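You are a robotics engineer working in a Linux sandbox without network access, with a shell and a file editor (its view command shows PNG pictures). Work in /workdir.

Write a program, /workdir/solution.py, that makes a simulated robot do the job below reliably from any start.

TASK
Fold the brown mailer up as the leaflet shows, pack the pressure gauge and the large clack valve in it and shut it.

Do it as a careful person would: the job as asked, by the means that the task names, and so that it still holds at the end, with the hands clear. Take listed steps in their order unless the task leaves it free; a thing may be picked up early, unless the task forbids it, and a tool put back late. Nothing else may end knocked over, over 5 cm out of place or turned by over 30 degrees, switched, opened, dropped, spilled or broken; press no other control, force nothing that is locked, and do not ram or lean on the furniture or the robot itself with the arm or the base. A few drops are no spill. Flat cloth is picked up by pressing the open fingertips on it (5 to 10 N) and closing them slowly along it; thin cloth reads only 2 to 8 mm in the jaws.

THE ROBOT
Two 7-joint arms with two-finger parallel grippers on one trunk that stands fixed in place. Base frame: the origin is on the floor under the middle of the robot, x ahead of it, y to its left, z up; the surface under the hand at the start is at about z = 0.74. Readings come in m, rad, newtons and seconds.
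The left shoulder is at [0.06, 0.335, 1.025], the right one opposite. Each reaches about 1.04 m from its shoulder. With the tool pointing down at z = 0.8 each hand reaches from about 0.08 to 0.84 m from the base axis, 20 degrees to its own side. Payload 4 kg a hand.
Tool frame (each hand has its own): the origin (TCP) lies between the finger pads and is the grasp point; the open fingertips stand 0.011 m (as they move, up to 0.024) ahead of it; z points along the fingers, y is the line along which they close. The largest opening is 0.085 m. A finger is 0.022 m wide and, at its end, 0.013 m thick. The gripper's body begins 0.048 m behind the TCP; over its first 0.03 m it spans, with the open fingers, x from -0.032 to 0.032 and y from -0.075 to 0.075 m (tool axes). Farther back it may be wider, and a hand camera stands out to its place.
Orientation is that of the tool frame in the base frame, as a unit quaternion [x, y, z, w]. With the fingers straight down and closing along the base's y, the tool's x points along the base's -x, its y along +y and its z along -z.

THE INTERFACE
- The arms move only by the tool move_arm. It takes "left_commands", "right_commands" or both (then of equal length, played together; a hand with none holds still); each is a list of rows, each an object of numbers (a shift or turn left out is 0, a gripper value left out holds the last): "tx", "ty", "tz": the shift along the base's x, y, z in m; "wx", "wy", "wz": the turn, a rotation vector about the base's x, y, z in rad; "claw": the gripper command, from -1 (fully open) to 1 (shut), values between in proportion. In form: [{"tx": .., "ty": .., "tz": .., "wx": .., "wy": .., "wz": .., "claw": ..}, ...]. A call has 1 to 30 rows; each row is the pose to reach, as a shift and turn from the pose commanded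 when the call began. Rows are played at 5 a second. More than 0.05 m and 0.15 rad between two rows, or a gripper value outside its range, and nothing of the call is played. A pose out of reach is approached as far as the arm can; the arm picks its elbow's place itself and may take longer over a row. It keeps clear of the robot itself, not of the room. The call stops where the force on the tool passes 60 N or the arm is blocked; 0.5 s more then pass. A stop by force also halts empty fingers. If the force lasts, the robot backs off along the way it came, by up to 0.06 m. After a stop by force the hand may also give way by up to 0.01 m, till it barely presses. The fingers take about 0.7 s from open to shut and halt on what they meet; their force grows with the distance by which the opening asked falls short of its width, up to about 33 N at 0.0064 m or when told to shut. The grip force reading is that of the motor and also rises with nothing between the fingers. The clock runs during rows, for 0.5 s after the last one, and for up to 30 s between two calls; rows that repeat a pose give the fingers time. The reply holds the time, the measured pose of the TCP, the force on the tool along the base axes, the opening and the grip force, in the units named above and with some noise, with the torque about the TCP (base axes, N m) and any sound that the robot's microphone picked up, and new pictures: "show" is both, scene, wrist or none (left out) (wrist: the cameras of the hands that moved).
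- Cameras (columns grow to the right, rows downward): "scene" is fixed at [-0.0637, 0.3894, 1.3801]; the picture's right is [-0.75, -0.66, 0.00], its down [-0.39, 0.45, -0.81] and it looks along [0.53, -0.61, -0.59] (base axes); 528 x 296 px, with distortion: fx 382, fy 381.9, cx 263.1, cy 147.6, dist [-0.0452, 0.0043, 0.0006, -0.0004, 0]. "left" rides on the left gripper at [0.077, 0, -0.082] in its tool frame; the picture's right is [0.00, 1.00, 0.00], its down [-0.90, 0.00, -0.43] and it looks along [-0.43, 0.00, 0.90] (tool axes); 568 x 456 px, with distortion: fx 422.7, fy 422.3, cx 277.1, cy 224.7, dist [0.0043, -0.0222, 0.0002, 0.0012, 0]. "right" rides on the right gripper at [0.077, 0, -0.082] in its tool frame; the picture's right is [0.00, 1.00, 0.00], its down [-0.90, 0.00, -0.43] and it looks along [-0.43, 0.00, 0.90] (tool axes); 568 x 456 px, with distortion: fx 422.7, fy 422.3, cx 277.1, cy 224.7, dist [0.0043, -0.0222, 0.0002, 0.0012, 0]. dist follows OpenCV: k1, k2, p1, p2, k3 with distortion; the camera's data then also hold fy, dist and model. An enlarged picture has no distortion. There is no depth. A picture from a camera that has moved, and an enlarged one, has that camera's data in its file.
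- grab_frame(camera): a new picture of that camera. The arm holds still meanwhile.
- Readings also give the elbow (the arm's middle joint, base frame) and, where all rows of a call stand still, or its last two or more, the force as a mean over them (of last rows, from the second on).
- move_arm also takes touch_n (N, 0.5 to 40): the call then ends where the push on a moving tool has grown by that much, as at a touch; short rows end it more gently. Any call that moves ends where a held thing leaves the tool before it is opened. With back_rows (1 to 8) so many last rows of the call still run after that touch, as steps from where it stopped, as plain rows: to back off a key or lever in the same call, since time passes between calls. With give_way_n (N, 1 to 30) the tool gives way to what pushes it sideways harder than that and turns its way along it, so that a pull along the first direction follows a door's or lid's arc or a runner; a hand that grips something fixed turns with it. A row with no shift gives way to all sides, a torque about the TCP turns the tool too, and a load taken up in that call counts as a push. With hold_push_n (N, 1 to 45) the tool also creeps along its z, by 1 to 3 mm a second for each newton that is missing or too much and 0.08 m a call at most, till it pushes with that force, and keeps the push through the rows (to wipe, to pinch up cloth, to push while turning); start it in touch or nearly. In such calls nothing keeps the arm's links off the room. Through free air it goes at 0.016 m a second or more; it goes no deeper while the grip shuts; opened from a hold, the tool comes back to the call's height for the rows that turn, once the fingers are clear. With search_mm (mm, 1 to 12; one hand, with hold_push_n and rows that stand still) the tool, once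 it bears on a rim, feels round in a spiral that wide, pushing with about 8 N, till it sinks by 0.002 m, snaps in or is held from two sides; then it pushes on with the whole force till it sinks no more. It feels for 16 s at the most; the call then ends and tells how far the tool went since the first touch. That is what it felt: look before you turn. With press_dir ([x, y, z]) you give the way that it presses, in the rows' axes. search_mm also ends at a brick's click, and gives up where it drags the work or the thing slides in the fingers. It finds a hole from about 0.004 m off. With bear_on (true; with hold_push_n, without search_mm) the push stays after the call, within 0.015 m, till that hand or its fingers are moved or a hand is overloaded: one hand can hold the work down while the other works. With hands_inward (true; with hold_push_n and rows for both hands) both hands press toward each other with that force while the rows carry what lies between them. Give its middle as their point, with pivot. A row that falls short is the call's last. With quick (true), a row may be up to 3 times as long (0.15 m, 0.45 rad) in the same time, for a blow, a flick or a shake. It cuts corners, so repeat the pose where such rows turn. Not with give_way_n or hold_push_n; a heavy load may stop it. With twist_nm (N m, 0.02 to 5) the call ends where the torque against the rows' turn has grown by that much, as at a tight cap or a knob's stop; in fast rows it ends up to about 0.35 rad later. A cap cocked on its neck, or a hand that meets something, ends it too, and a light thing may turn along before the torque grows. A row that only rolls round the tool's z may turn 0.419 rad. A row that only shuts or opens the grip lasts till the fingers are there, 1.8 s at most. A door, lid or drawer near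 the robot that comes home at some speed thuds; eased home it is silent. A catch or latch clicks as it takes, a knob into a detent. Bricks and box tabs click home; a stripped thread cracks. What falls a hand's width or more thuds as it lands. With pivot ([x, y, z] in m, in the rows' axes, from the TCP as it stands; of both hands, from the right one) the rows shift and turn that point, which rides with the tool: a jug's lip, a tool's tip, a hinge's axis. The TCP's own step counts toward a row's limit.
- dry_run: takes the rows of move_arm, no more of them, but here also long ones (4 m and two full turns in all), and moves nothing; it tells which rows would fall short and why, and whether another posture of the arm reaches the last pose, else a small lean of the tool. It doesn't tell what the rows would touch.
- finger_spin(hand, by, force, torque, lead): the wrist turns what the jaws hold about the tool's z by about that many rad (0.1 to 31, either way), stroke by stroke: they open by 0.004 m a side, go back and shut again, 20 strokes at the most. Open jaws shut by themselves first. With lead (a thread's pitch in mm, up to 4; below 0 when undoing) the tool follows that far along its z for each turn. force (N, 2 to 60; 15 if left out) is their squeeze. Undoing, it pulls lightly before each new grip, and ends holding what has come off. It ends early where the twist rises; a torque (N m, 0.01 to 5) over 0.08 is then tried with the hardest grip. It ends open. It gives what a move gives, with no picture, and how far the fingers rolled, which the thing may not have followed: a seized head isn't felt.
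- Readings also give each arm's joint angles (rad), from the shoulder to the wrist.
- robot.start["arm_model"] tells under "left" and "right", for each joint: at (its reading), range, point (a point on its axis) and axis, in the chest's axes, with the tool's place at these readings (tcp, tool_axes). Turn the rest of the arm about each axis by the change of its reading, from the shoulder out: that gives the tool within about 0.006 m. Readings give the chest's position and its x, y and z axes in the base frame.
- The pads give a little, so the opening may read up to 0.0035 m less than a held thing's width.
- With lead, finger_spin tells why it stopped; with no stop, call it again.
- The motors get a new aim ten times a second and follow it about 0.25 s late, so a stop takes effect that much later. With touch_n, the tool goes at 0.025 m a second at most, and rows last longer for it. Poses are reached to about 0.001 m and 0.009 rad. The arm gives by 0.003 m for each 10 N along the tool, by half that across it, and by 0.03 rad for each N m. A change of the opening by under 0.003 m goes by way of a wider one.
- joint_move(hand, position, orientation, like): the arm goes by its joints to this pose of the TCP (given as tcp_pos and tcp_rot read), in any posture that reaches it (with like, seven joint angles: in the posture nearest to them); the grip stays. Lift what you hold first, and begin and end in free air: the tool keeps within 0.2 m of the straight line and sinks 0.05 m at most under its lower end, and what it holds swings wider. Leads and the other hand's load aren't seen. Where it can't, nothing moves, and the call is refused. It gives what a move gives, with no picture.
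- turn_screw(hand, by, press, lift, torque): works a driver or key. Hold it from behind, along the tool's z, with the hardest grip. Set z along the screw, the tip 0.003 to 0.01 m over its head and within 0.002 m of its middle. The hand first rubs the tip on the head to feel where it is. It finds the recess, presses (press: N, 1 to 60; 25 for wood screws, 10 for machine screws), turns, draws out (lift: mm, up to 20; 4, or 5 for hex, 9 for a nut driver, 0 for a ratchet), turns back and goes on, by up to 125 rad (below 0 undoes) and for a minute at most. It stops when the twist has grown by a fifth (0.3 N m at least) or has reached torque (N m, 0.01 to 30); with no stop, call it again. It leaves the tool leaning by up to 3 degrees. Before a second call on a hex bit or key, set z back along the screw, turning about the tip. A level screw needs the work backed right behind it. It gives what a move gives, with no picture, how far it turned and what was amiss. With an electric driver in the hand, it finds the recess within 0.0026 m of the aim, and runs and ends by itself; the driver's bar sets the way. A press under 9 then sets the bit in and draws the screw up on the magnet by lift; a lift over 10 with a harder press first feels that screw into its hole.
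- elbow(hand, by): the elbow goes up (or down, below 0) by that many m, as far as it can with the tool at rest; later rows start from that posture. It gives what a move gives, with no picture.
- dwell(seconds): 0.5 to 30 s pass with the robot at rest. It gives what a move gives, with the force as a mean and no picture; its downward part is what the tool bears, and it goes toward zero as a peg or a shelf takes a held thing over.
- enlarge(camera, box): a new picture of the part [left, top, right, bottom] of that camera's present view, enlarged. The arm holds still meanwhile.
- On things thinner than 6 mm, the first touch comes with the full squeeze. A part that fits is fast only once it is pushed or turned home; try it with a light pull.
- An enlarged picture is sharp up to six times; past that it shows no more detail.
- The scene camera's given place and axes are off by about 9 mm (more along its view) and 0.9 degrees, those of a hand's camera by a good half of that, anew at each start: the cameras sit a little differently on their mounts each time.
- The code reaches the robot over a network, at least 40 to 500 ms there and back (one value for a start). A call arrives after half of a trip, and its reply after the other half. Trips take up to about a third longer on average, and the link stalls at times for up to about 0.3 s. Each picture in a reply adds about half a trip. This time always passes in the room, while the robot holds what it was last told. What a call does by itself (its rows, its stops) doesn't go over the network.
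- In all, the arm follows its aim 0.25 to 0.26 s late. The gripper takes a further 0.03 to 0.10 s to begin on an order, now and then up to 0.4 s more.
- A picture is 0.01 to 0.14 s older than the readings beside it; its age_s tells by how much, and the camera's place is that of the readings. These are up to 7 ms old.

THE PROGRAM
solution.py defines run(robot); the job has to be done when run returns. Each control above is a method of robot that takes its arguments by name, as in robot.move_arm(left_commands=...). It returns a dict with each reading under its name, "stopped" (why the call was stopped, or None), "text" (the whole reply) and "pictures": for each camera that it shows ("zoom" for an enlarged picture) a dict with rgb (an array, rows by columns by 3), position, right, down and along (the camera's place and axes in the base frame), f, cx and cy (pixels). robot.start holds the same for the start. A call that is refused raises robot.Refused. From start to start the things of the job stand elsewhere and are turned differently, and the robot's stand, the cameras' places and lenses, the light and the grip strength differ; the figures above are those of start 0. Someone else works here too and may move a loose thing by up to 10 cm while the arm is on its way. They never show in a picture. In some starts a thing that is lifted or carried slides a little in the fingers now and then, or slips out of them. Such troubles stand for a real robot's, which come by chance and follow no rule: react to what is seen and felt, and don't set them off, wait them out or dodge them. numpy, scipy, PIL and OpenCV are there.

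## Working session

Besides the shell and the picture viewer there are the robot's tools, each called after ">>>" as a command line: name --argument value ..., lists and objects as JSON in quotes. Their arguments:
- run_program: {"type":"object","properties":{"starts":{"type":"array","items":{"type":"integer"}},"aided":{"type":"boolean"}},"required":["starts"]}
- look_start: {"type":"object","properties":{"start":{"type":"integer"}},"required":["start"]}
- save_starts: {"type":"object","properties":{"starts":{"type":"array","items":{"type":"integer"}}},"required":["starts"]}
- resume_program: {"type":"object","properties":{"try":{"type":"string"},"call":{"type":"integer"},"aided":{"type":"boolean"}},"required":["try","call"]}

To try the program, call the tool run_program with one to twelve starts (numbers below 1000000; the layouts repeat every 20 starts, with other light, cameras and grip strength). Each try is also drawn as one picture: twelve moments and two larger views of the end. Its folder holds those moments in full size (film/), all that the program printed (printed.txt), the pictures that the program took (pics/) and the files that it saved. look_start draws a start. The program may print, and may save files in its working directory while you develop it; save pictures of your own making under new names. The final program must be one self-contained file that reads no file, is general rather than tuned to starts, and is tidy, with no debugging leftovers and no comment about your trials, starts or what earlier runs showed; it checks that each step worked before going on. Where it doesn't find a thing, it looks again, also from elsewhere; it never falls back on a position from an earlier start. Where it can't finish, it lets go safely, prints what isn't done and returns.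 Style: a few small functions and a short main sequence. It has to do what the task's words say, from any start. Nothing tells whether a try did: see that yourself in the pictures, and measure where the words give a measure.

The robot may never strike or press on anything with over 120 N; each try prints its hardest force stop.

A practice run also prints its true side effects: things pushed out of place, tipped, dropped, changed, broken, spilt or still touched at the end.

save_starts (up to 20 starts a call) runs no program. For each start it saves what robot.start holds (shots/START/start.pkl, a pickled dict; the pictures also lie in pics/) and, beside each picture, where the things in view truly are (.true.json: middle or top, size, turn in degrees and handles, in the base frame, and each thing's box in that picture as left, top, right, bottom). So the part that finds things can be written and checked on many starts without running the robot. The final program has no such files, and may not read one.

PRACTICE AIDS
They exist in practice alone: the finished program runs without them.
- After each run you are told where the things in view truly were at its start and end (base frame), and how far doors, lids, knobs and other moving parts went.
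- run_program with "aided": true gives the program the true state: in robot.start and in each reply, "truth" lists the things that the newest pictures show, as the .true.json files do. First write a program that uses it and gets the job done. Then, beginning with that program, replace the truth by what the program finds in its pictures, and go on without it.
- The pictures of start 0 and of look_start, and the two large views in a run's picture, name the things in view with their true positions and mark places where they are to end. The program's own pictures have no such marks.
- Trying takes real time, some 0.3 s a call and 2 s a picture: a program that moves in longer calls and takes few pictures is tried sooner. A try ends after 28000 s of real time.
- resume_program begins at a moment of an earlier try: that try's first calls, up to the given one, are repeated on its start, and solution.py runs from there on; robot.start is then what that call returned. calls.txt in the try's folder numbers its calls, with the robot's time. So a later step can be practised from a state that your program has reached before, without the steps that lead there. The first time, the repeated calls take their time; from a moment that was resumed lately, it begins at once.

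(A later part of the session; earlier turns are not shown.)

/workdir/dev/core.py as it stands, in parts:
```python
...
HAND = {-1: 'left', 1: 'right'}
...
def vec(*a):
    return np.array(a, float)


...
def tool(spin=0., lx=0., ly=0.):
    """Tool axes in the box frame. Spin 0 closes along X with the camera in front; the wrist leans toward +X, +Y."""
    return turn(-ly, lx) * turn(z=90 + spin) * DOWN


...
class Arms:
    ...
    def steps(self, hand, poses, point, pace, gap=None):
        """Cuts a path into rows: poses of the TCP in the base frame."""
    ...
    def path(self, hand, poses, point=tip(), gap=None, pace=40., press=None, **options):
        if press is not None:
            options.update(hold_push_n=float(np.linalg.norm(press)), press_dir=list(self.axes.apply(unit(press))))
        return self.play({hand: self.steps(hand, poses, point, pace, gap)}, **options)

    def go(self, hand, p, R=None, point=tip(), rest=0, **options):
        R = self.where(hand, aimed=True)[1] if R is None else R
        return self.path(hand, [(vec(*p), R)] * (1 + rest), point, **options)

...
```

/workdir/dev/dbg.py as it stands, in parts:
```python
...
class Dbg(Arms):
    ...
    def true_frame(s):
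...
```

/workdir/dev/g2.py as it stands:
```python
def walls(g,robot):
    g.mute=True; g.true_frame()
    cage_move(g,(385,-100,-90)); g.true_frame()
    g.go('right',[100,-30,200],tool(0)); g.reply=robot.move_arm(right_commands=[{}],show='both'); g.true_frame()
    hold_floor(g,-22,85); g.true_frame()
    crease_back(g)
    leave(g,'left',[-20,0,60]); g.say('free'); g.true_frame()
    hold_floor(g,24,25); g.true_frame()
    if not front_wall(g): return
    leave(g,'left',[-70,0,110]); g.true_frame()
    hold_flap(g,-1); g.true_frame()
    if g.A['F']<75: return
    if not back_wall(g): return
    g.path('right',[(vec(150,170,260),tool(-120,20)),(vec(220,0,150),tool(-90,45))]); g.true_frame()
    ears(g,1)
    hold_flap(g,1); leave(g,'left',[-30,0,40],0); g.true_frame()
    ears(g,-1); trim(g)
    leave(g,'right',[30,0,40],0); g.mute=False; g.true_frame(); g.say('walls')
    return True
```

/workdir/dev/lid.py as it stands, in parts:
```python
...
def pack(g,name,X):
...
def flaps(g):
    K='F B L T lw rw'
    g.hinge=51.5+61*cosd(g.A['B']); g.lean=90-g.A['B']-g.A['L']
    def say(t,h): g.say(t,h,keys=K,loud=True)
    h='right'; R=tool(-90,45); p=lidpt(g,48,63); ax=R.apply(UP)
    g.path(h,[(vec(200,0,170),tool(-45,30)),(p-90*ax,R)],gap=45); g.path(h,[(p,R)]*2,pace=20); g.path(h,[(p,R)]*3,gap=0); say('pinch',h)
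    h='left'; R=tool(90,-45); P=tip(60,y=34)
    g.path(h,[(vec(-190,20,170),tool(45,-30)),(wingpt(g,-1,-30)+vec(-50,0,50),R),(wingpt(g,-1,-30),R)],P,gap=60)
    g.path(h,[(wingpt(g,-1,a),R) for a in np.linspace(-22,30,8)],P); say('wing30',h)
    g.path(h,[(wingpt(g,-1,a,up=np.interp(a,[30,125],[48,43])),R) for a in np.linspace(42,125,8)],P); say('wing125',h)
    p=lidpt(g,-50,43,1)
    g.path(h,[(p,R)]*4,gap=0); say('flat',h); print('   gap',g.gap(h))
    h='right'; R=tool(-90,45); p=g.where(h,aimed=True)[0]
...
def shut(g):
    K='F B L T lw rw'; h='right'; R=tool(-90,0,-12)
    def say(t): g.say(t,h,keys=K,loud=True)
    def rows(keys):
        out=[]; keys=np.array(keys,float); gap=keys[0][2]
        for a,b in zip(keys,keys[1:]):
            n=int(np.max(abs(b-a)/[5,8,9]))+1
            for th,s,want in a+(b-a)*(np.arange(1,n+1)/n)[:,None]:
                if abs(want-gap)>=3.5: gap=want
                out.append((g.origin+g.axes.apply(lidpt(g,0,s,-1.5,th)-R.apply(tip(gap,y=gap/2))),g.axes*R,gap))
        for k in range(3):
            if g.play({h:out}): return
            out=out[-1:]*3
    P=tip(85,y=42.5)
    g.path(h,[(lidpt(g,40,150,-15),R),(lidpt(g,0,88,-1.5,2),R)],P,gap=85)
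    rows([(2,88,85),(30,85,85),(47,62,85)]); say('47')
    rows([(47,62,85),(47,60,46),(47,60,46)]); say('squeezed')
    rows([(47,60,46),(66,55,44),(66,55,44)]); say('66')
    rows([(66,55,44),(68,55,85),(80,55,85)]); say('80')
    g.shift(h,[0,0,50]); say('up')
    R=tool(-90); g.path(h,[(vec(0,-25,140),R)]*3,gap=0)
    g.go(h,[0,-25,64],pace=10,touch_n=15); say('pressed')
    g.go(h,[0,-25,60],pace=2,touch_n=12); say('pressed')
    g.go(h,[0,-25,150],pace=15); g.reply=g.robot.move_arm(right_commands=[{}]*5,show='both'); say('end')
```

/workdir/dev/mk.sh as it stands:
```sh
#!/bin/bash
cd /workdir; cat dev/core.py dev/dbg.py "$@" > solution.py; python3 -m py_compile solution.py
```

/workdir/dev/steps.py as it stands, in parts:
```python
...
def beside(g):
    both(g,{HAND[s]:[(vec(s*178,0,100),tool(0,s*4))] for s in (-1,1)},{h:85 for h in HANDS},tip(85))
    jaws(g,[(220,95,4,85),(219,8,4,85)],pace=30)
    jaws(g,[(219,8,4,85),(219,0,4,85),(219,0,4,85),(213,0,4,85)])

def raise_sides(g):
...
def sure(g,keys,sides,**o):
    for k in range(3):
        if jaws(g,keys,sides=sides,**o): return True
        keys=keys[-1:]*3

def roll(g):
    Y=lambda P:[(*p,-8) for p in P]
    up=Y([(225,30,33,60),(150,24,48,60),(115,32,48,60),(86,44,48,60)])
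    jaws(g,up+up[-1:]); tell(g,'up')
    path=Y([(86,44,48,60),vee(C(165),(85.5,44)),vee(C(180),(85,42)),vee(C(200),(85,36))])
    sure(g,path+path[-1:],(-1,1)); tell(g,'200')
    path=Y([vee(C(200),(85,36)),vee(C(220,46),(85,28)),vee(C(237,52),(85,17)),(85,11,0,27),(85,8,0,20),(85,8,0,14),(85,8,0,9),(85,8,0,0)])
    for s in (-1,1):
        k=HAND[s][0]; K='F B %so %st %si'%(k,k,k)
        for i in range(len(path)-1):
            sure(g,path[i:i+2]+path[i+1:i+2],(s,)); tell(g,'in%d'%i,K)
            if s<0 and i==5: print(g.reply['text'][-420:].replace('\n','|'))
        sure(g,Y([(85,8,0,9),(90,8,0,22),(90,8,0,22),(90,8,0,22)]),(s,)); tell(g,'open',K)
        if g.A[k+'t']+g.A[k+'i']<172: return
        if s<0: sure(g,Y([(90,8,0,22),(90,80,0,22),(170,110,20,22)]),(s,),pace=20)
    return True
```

View /workdir/my/a.png

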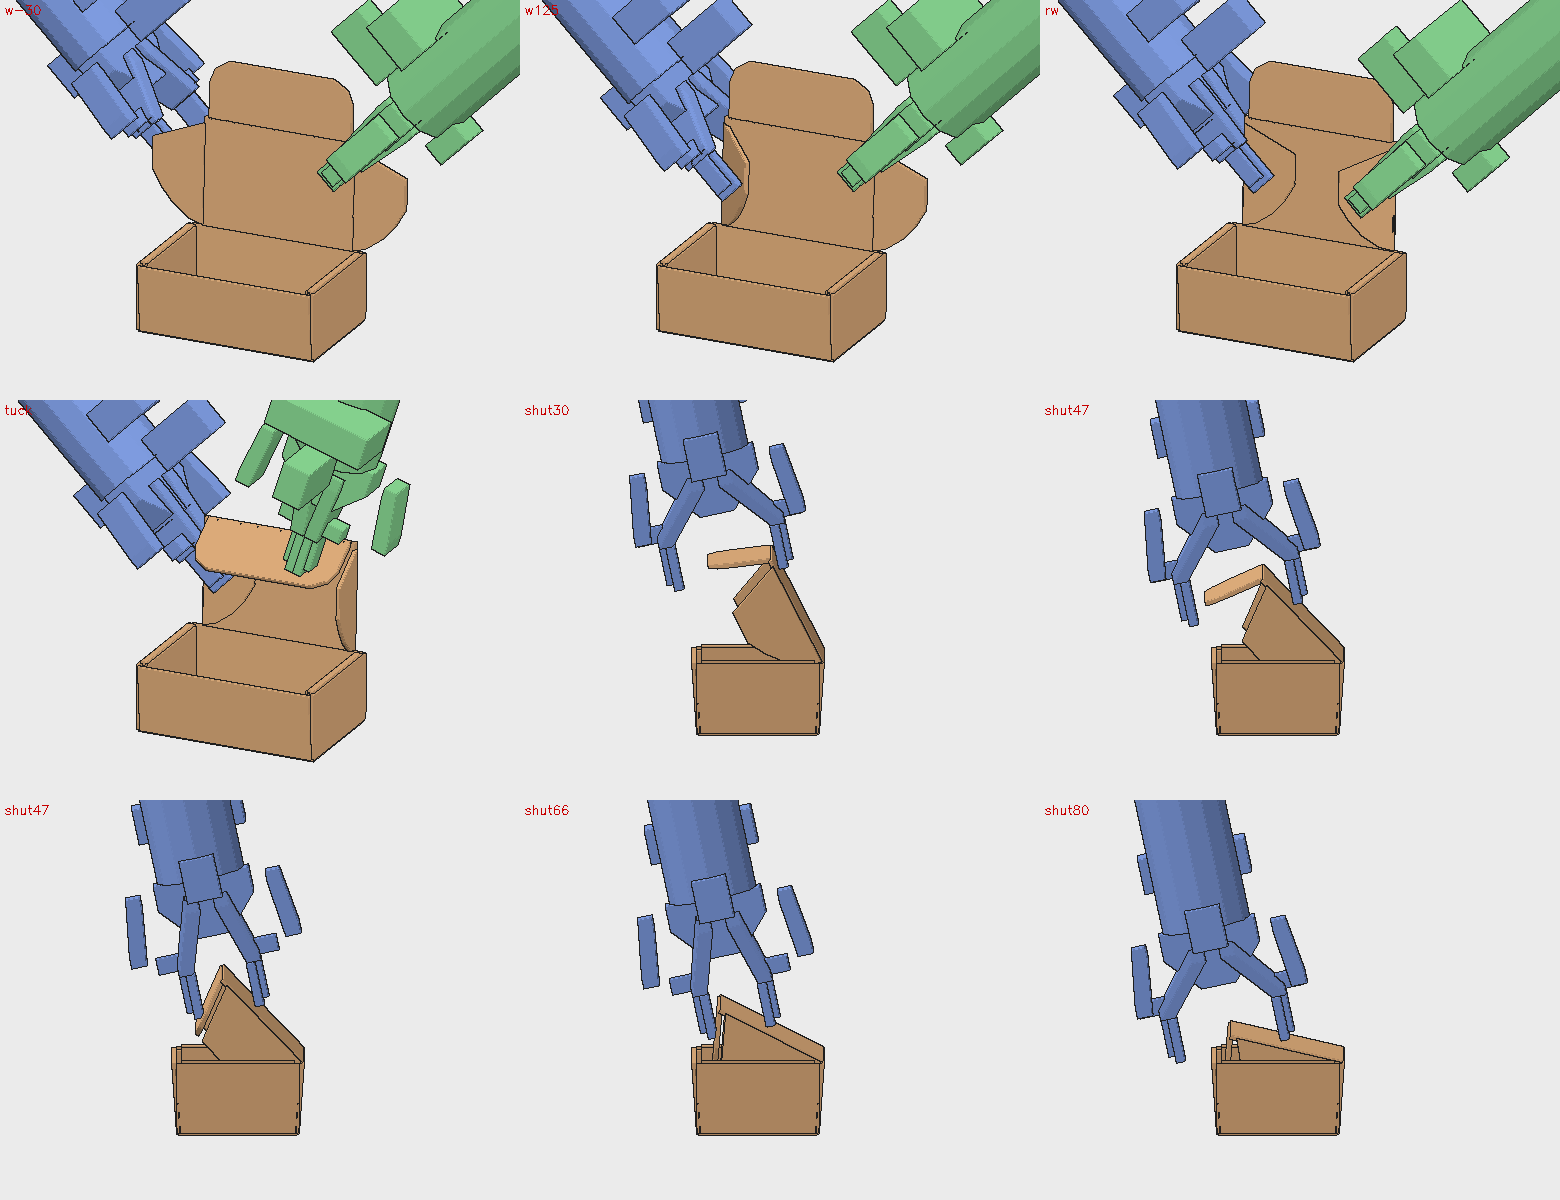

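```bash
cd /workdir; sed -i 's/lidpt(g,48,63)/lidpt(g,52,60)/; s/(47,60,46)/(47,60,49)/g; s/(66,55,44)/(66,55,49)/g' dev/lid.py
python3 - <<'E'
s=open('dev/steps.py').read()
s=s.replace("""        if s<0: sure(g,Y([(90,8,0,22),(90,80,0,22),(170,110,20,22)]),(s,),pace=20)
""","""        sure(g,Y([(90,8,0,22),(90,80,0,22)]),(s,),pace=20)
        h=HAND[s]; g.path(h,[(vec(s*80,-8,76),tool(0))]*3,gap=0); g.go(h,[s*80,-8,60],touch_n=15); g.say('seat',h,keys=K,loud=True)
        g.go(h,[s*80,-8,80]); g.go(h,[s*190,-8,130],tool(0,s*15))
""").replace("if s<0 and i==5: print(g.reply['text'][-420:].replace('\\n','|'))","if s<0 and i==5: print(g.reply['text'].replace('\\n','|'))")
open('dev/steps.py','w').write(s)
E
cat > dev/g3.py <<'E'
def run(robot):
    g=Dbg(robot)
    if not walls(g,robot): return
    beside(g); raise_sides(g)
    if not roll(g): return
    g.reply=robot.move_arm(left_commands=[{}],right_commands=[{}],show='both'); g.true_frame()
    pack(g,'large clack valve',28); pack(g,'pressure gauge',-27)
    g.reply=robot.move_arm(left_commands=[{}],right_commands=[{}],show='both'); g.true_frame()
    flaps(g); g.true_frame(); shut(g)
E
dev/mk.sh dev/steps.py dev/lid.py dev/g2.py dev/g3.py
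```

```text
(no output)
```

>>> run_program --starts '[10]' --aided true

```text
start 10: the program ran to its end; ended at 418 s after 179 calls; force stops 0; side effects: post gauge on the floor; mailer lid is still touched; mailer flap is still touched; post gauge was dropped, not set down; picture: runs/058_start10/film.png
truly, at the start (base frame, m): brown mailer middle [0.492, -0.15, 0.741], turned -96.0 degrees; pressure gauge middle [0.338, 0.173, 0.748], turned 37.0 degrees; brown mailer inside top [0.496, -0.151, 0.743], turned -96.0 degrees; large clack valve middle [0.559, 0.204, 0.749], turned -147.0 degrees; brown mailer back wall middle [0.574, -0.158, 0.741], turned to -0.0 degrees (shut 90.0, open 0.0); whistle bowl middle [0.577, 0.395, 0.799], turned -90.0 degrees; brown mailer right outer wall middle [0.481, -0.264, 0.741], turned to -0.0 degrees (shut 90.0, open 0.0); brown mailer right back ear middle [0.562, -0.26, 0.741], turned to 0.0 degrees (shut 90.0, open 0.0); whistle disc middle [0.509, 0.393, 0.758], turned -90.0 degrees; brown mailer front wall middle [0.411, -0.142, 0.741], turned to 0.0 degrees (shut 90.0, open 0.0); brown mailer right wall top middle [0.478, -0.298, 0.741], turned to -0.0 degrees (shut 90.0, open 0.0); brown mailer right front ear middle [0.402, -0.244, 0.741], turned to -0.0 degrees (shut 90.0, open 0.0); brown mailer right inner wall middle [0.474, -0.33, 0.741], turned to -0.0 degrees (shut 90.0, open 0.0); brown mailer left inner wall middle [0.51, 0.03, 0.741], turned to -0.0 degrees (shut 90.0, open 0.0); brown mailer lid middle [0.654, -0.166, 0.741], turned to -0.0 degrees (shut 90.0, open 0.0); brown mailer right lid wing middle [0.645, -0.26, 0.741], turned to 0.0 degrees (shut 90.0, open 0.0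)
truly, at the end (base frame, m): brown mailer middle [0.374, -0.219, 0.784], turned -86.0 degrees; pressure gauge middle [0.216, 0.299, 0.008], turned 175.0 degrees; brown mailer inside top [0.378, -0.219, 0.786], turned -86.0 degrees; large clack valve middle [0.37, -0.252, 0.795], turned 91.0 degrees; brown mailer tuck flap middle [0.403, -0.217, 0.943], turned to 89.0 degrees (shut 90.0, open 0.0); brown mailer lid middle [0.429, -0.216, 0.892], turned to 1.6 degrees (shut 90.0, open 0.0); brown mailer right lid wing middle [0.412, -0.294, 0.892], turned to 77.2 degrees (shut 90.0, open 0.0); brown mailer left lid wing middle [0.403, -0.15, 0.893], turned to 103.2 degrees (shut 90.0, open 0.0); brown mailer right wall top middle [0.383, -0.299, 0.845], turned to 94.9 degrees (shut 90.0, open 0.0); brown mailer back wall middle [0.427, -0.216, 0.812], turned to 90.9 degrees (shut 90.0, open 0.0); brown mailer left wall top middle [0.373, -0.139, 0.846], turned to 84.3 degrees (shut 90.0, open 0.0); brown mailer right outer wall middle [0.381, -0.302, 0.815], turned to 89.6 degrees (shut 90.0, open 0.0); brown mailer front wall middle [0.322, -0.222, 0.818], turned to 85.1 degrees (shut 90.0, open 0.0); brown mailer left inner wall middle [0.371, -0.143, 0.816], turned to 95.0 degrees (shut 90.0, open 0.0); brown mailer left outer wall middle [0.371, -0.136, 0.815], turned to 89.6 degrees (shut 90.0, open 0.0); brown mailer left front ear middle [0.34, -0.141, 0.817], turned to 89.4 degrees (shut 90.0, open 0.0)
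truly, parts that move: brown mailer back wall turns from 90 (shut) to 0 (open) degrees: -0 at the start, -0 to 147.7 on the way, 90.9 at the end; brown mailer right outer wall turns from 90 (shut) to 0 (open) degrees: -0 at the start, -0 to 90.5 on the way, 89.6 at the end; brown mailer right back ear turns from 90 (shut) to 0 (open) degrees: 0 at the start, -27.2 to 153.1 on the way, 89.4 at the end; brown mailer front wall turns from 90 (shut) to 0 (open) degrees: 0 at the start, -0.1 to 147.4 on the way, 85.1 at the end; brown mailer right wall top turns from 90 (shut) to 0 (open) degrees: -0 at the start, -1.5 to 96.9 on the way, 94.9 at the end; brown mailer right front ear turns from 90 (shut) to 0 (open) degrees: -0 at the start, -29.6 to 147.6 on the way, 89.4 at the end; brown mailer right inner wall turns from 90 (shut) to 0 (open) degrees: -0 at the start, -1.1 to 101.1 on the way, 84.4 at the end; brown mailer left inner wall turns from 90 (shut) to 0 (open) degrees: -0 at the start, -0.6 to 108.7 on the way, 95 at the end
89.7,7.0/22.0 f0.0,-0.7 | F=85 B=85 ro=90 rt=80 ri=100 t286 box 4,-0,-0/0
   TEXT heard: click
#72 seat t290 c125 r 79,-7,63.6 f 0.5,1.5,9.6 | B=85 F=85 ri=91 ro=90 rt=88 box 4,-0,-0/0/0
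   frame 412.0 -121.0 -91.2 n3
   gap 46.1 46.1 weight [ 0.2 -0.8  0. ]
#74 down t310 c133 l 33,0,18.6 f -0.6,-2.1,13.8 | B=85 F=85 L=1 box 0,0,4/0/3
   item [33.  -0.3 12. ] 0
   gap 37.5 37.5 weight [ 0.  -0.5 -1.2]
   TEXT heard: thud
   stopped: stopped in row 13 (left hand): the held thing left the tool; the commanded 
#76 down t338 c142 l -27,4,24.7 f -10.6,-1.5,29.5 | B=85 F=85 L=1 box 73,13,-0/1/0
   item [-415.7 -204.9 -732. ] 0
   frame 422.7 -222.0 -89.9 n4
#77 pinch t350 c147 r 52,61,122.2 f 0.0,0.0,0.3 | B=85 F=85 L=5 T=1 lw=0 rw=0 box 1,3,-0/-0/0
#78 wing30 t357 c149 l -102,76,106.6 f -0.1,3.0,-0.4 | B=85 F=85 L=5 T=1 lw=31 rw=2 box 2,1,1/2/0
#79 wing125 t360 c150 l -47,61,103.7 f -1.6,-0.5,0.1 | B=85 F=85 L=5 T=1 lw=134 rw=1 box 1,4,1/1/0
#80 flat t361 c151 l -51,59,105.9 f 0.8,-1.0,0.1 | B=85 F=85 L=5 T=1 lw=172 rw=-0 box 0,3,1/-0/0
   gap 6.8999999999999995
#81 wing t372 c155 r 50,29,113.3 f 2.4,-1.9,-0.1 | B=88 F=84 L=3 T=1 lw=172 rw=140 box 1,5,1/2/0
#82 off t374 c156 r 140,29,155.8 f -0.1,0.1,-0.9 | B=85 F=85 L=3 T=1 lw=172 rw=78 box 2,4,1/2/0
#83 tuck t382 c158 r 34,24,148.2 f 1.2,-0.8,3.1 | B=85 F=84 L=4 T=122 lw=172 rw=78 box 0,4,1/1/0
#84 off t385 c159 r 108,20,237.1 f -0.0,-1.0,-0.6 | B=85 F=85 L=4 T=66 lw=172 rw=78 box 1,4,1/2/0
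#85 lid t388 c160 l -51,48,104.7 f 1.1,0.7,0.6 | B=91 F=85 L=11 T=66 lw=172 rw=78 box 3,11,1/4/0
#86 free t393 c163 l -221,-1,200.1 f -0.4,-1.0,0.0 | B=91 F=85 L=9 T=66 lw=104 rw=78 box 4,11,-0/4/0
   frame 434.0 -226.0 -86.3 n3
#87 47 t400 c165 r -1,-22,88.4 f 0.3,0.9,3.1 | B=91 F=85 L=17 T=76 lw=103 rw=78 box -9,-18,-0/0/0
#88 squeezed t402 c166 r -1,-5,100.4 f -0.5,0.5,4.9 | B=91 F=85 L=9 T=75 lw=103 rw=78 box -10,-22,-0/0/0
#89 66 t403 c167 r -1,-9,95.3 f 3.7,-2.0,28.4 | B=91 F=85 L=21 T=72 lw=103 rw=78 box -10,-22,4/0/5
#90 80 t406 c168 r -2,-22,76.9 f 8.2,13.1,48.1 | B=91 F=85 L=22 T=98 lw=103 rw=77 box -10,-21,1/0/0
#91 up t407 c169 r -1,-36,106.9 f 0.1,0.4,0.4 | B=91 F=85 L=9 T=66 lw=103 rw=77 box -10,-43,1/0/0
#92 pressed t409 c171 r -1,-22,142.5 f 1.7,1.2,4.2 | B=91 F=85 L=2 T=54 lw=103 rw=77 box -12,-61,4/0/4
#93 pressed t414 c172 r -1,-21,109.4 f 0.3,-0.5,1.7 | B=91 F=85 L=2 T=92 lw=103 rw=77 box -12,-59,5/0/5
#94 end t417 c173 r 0,-25,149.8 f -0.4,-0.3,-1.3 | B=91 F=85 L=2 T=89 lw=103 rw=77 box -11,-59,43/0/4
```

```bash
cd /workdir; ls dev runs | head -150
```

```text
dev:
base.py
base_old.py
chk.py
core.py
dbg.py
e1.py
e2.py
e3.py
e4.py
e5.py
f1.py
f10.py
f11.py
f2.py
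f3.py
f4.py
f5.py
f6.py
f7.py
f8.py
f9.py
g1.py
g2.py
g3.py
g4.py
geo.py
h1.py
h2.py
hand_rect.py
lid.py
mk.sh
sheet.py
steps.py
t1.py
t2.py
t3.py
util.py
view.py

runs:
002_start0
003_start0
004_start10
005_start10
006_start10
007_start10
008_start10
009_start10
010_start1
011_start10
012_start10
013_start10
014_start10
015_start10
016_start10
017_start10
018_start10
019_start10
020_start10
021_start10
022_start10
023_start10
024_start10
025_start10
026_start10
027_start10
028_start10
029_start10
030_start10
031_start10
032_start10
033_start10
034_start10
035_start10
036_start10
037_start10
038_start10
039_start10
040_start10
041_start10
042_start10
043_start10
044_start10
045_start10
046_start10
047_start10
048_start10
049_start10
050_start10
051_start10
052_start10
053_start10
054_start10
055_start10
056_start10
057_start10
058_start10
```

```bash
cd /workdir; cat dev/core.py; cat dev/dbg.py
```

```text
import numpy as np
from scipy.spatial.transform import Rotation as Rot

HANDS = ('left', 'right')
SIDE = {'left': -1, 'right': 1}
HAND = {-1: 'left', 1: 'right'}
SHOULDER = {'left': np.array([60., 335, 1025]), 'right': np.array([60., -335, 1025])}
DOWN = Rot.from_quat([0, 1, 0, 0])
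UP = np.array([0., 0, 1])


def vec(*a):
    return np.array(a, float)


def unit(v):
    return np.asarray(v, float) / np.linalg.norm(v)


def turn(x=0., y=0., z=0.):
    return Rot.from_rotvec([x, y, z], degrees=True)


def sind(a):
    return np.sin(np.radians(a))


def cosd(a):
    return np.cos(np.radians(a))


def tool(spin=0., lx=0., ly=0.):
    """Tool axes in the box frame. Spin 0 closes along X with the camera in front; the wrist leans toward +X, +Y."""
    return turn(-ly, lx) * turn(z=90 + spin) * DOWN


def tip(gap=0., x=0., y=0., back=0.):
    """A point at the fingers' ends, in tool axes."""
    return vec(x, y, 24 - 13 * (gap / 85) ** 2 - back)


def lean_and_spin(hand, R):
    """Splits an orientation into a lean and a spin that lies within the wrist's range."""
    z = -R.apply(UP)
    axis = np.cross(UP, z)
    lean = axis / max(np.linalg.norm(axis), 1e-9) * np.degrees(np.arccos(np.clip(z[2], -1, 1)))
    spin = (turn(*lean).inv() * R * DOWN.inv()).as_rotvec(degrees=True)[2]
    low = -40 if hand == 'left' else -320
    return vec(lean[0], lean[1], (spin - low) % 360 + low)


class Arms:
    """Moves points of the tools along paths given in a frame on the table (mm, degrees)."""

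    def __init__(self, robot):
        self.robot, self.reply = robot, robot.start
        self.origin, self.axes = vec(0, 0, 740), turn(z=-90)
        self.aim = {h: self.measured(h) for h in HANDS}

    def set_frame(self, x, y, yaw):
        self.origin, self.axes = vec(x, y, self.origin[2]), turn(z=yaw)

    def measured(self, hand):
        return 1000 * vec(*self.reply[hand + '_tcp_pos']), Rot.from_quat(self.reply[hand + '_tcp_rot'])

    def gap(self, hand):
        return 1000 * self.reply[hand + '_finger_gap']

    def force(self, hand):
        return self.axes.inv().apply(self.reply[hand + '_ft_force'])

    def where(self, hand, point=tip(), aimed=False):
        p, R = self.aim[hand] if aimed else self.measured(hand)
        return self.axes.inv().apply(p + R.apply(point) - self.origin), self.axes.inv() * R

    def steps(self, hand, poses, point, pace, gap=None):
        """Cuts a path into rows: poses of the TCP in the base frame."""
        p0, R0 = self.aim[hand]
        a, q0, rows = p0 + R0.apply(point), lean_and_spin(hand, R0), []
        for p, R in poses:
            b, q1 = self.origin + self.axes.apply(p), lean_and_spin(hand, self.axes * R)
            n = int(max(np.linalg.norm(b - a) / pace, np.linalg.norm(q1 - q0) / 8, 0.5)) + 1
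            for k in np.arange(1, n + 1) / n:
                q = q0 + (q1 - q0) * k
                Rk = turn(q[0], q[1]) * turn(z=q[2]) * DOWN
                rows.append((a + (b - a) * k - Rk.apply(point), Rk, gap))
            a, q0 = b, q1
        return rows

    def play(self, rows, **options):
        """Plays rows for one or both hands; False if they were stopped or fell short."""
        count = max(map(len, rows.values()))
        rows = {h: r + r[-1:] * (count - len(r)) for h, r in rows.items()}
        for first in range(0, count, 30):
            commands = {}
            for h in rows:
                p0, R0 = self.aim[h]
                commands[h + '_commands'] = [
                    dict(zip(('tx', 'ty', 'tz', 'wx', 'wy', 'wz', 'claw'),
                             map(float, [*(p - p0) / 1000, *(R * R0.inv()).as_rotvec(),
                                         *([] if gap is None else [np.clip(1 - gap / 42.5, -1, 1)])])))
                    for p, R, gap in rows[h][first:first + 30]]
            self.reply = self.robot.move_arm(**commands, **options)
            self.trace(commands, options)
            ok = not self.reply['stopped']
            for h in rows:
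                self.aim[h] = rows[h][first:first + 30][-1][:2]
                ok = ok and ('hold_push_n' in options or 'out of reach' not in self.reply['text'])
            if not ok or 'hold_push_n' in options:
                self.aim.update({h: self.measured(h) for h in rows})
            if not ok:
                return False
        return True

    def trace(self, commands, options):
        pass

    def path(self, hand, poses, point=tip(), gap=None, pace=40., press=None, **options):
        if press is not None:
            options.update(hold_push_n=float(np.linalg.norm(press)), press_dir=list(self.axes.apply(unit(press))))
        return self.play({hand: self.steps(hand, poses, point, pace, gap)}, **options)

    def go(self, hand, p, R=None, point=tip(), rest=0, **options):
        R = self.where(hand, aimed=True)[1] if R is None else R
        return self.path(hand, [(vec(*p), R)] * (1 + rest), point, **options)

    def shift(self, hand, d, **options):
        return self.go(hand, self.where(hand, aimed=True)[0] + d, **options)

    def settle(self, hand):
        """Takes the measured pose for the aim; a push leaves the two apart."""
        self.aim[hand] = self.measured(hand)

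import pickle
np.set_printoptions(precision=1, suppress=True, linewidth=160)
SHORT={'front wall':'F','back wall':'B','lid':'L','tuck flap':'T'}
for sd in ('left','right'):
    for k,v in {'front ear':'fe','back ear':'be','outer wall':'o','wall top':'t','inner wall':'i','lid wing':'w'}.items(): SHORT[sd+' '+k]=sd[0]+v
class Dbg(Arms):
    def __init__(s,robot):
        super().__init__(robot); s.mute=False; s.log=[]; s.A={}; s.bp=(np.zeros(3),0,0); s.calls=0; s.things={}; s.absorb()
    def absorb(s):
        for x in s.reply.get('truth') or []:
            s.things[x['name']]=x
            if x['name'][13:] in SHORT: s.A[SHORT[x['name'][13:]]]=x['now']
        T={SHORT.get(x['name'][13:],x['name']):x for x in s.reply.get('truth') or []}
        for w,e in (('F','fe'),('B','be')):
            E=[T[k+e] for k in 'lr' if k+e in T]
            if w not in T and E and s.A.get(w,90)>50:
                c=1000*vec(*s.things['brown mailer']['centre']); r=turn(z=-s.things['brown mailer']['yaw'])
                s.A[w]=np.degrees(np.arccos(np.clip((np.mean([abs(r.apply(1000*vec(*x['pivot'])-c)[1]) for x in E])-51.5)/31.25,-1,1)))
    def trace(s,commands,options):
        s.calls+=1; s.absorb()
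        extra=[l for l in s.reply['text'].split('\n') if l and not l.startswith(('time','left_','right_','chest','left joints','right joints','stopped in','hardest press','stops so far','pictures'))]
        if extra: print('   TEXT',' '.join(extra)[:230])
        if s.reply['stopped'] and 'changed by as much' not in s.reply['stopped']: print('   stopped:',s.reply['stopped'][:75])
    def say(s,tag,h=None,point=tip(),keys=None,quiet=False,loud=False):
        s.absorb()
        t='%s t%.0f c%d'%(tag,s.reply['time'],s.calls)
        for k in ([h] if h else HANDS):
            t+=' %s %.0f,%.0f,%.1f f %.1f,%.1f,%.1f'%(k[0],*s.where(k,point)[0],*s.force(k))
        x=s.things.get('brown mailer')
        if x: s.bp=(s.axes.inv().apply(1000*vec(*x['centre'])-s.origin)-[0,0,1.3],(x['yaw']-s.axes.as_euler('zyx',degrees=True)[0]+180)%360-180,x['tilt'])
        e=dict(n=len(s.log),tag=tag,A=dict(s.A),pos=s.bp[0],yaw=s.bp[1])
        for k in HANDS:
            p,R=s.where(k,vec(0,0,0)); e[k]=(p/1000,R.as_quat(),s.gap(k)/1000); e[k+'_q']=s.reply[k+'_joint angles']
        s.log.append(e); pickle.dump(s.log,open('log.pkl','wb'))
        if loud or not (quiet or s.mute): print('#%d'%e['n'],t,'|',' '.join('%s=%.0f'%(k,v) for k,v in sorted(s.A.items()) if (k in keys.split() if keys else abs(v)>1.5)),'box %.0f,%.0f,%.0f/%.0f/%d'%(*s.bp[0],s.bp[1],s.bp[2]))
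    def true_frame(s):
        s.absorb()
        P={'front wall':(0,-51.5),'back wall':(0,51.5),'left outer wall':(-84,0),'right outer wall':(84,0)}
        A=[];B=[];yaw=None
        for x in s.reply['truth']:
            if x['name']=='brown mailer': A.append((0,0));B.append(x['centre'][:2]); yaw=x['yaw']
            n=x['name'][13:]
            if n in P: A+=[P[n]];B+=[x['pivot'][:2]]
            if n=='lid' and abs(s.A.get('B',0))<1: A+=[(0,112)];B+=[x['pivot'][:2]]
            for k,sg in (('left',-1),('right',1)):
                if n==k+' inner wall' and abs(s.A.get(k[0]+'o',0))<1: A+=[(sg*151,0)];B+=[x['pivot'][:2]]
        A=np.array(A)@[1,1j];B=1000*np.array(B)@[1,1j]
        r=np.sum((B-B.mean())*np.conj(A-A.mean()))+(1e4*np.exp(1j*np.radians(yaw)) if yaw is not None else 0); r/=abs(r); c=B.mean()-r*A.mean()
        s.set_frame(c.real,c.imag,np.degrees(np.angle(r))); s.mute or print('   frame %.1f %.1f %.1f n%d'%(c.real,c.imag,np.degrees(np.angle(r)),len(A)))
    def zoom(s,p=(0,0,40),half=160):
        c=s.scene if hasattr(s,'scene') else s.robot.grab_frame(camera='scene')['pictures']['scene']; s.scene=c
        d=(s.origin+s.axes.apply(p))/1000-c['position']; z=d@c['along']
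        u,v=c['cx']+c['f']*(d@c['right'])/z,c['cy']+c['f']*(d@c['down'])/z; w=c['f']*half/1000/z; h=w*296/528
        u=np.clip(u,w,528-w); v=np.clip(v,h,296-h)
        return s.robot.enlarge(camera='scene',box=[int(u-w),int(v-h),int(u+w),int(v+h)])
    def joints(s,h): print('   q',h,np.round(s.reply[h+'_joint angles'],2).tolist())
```

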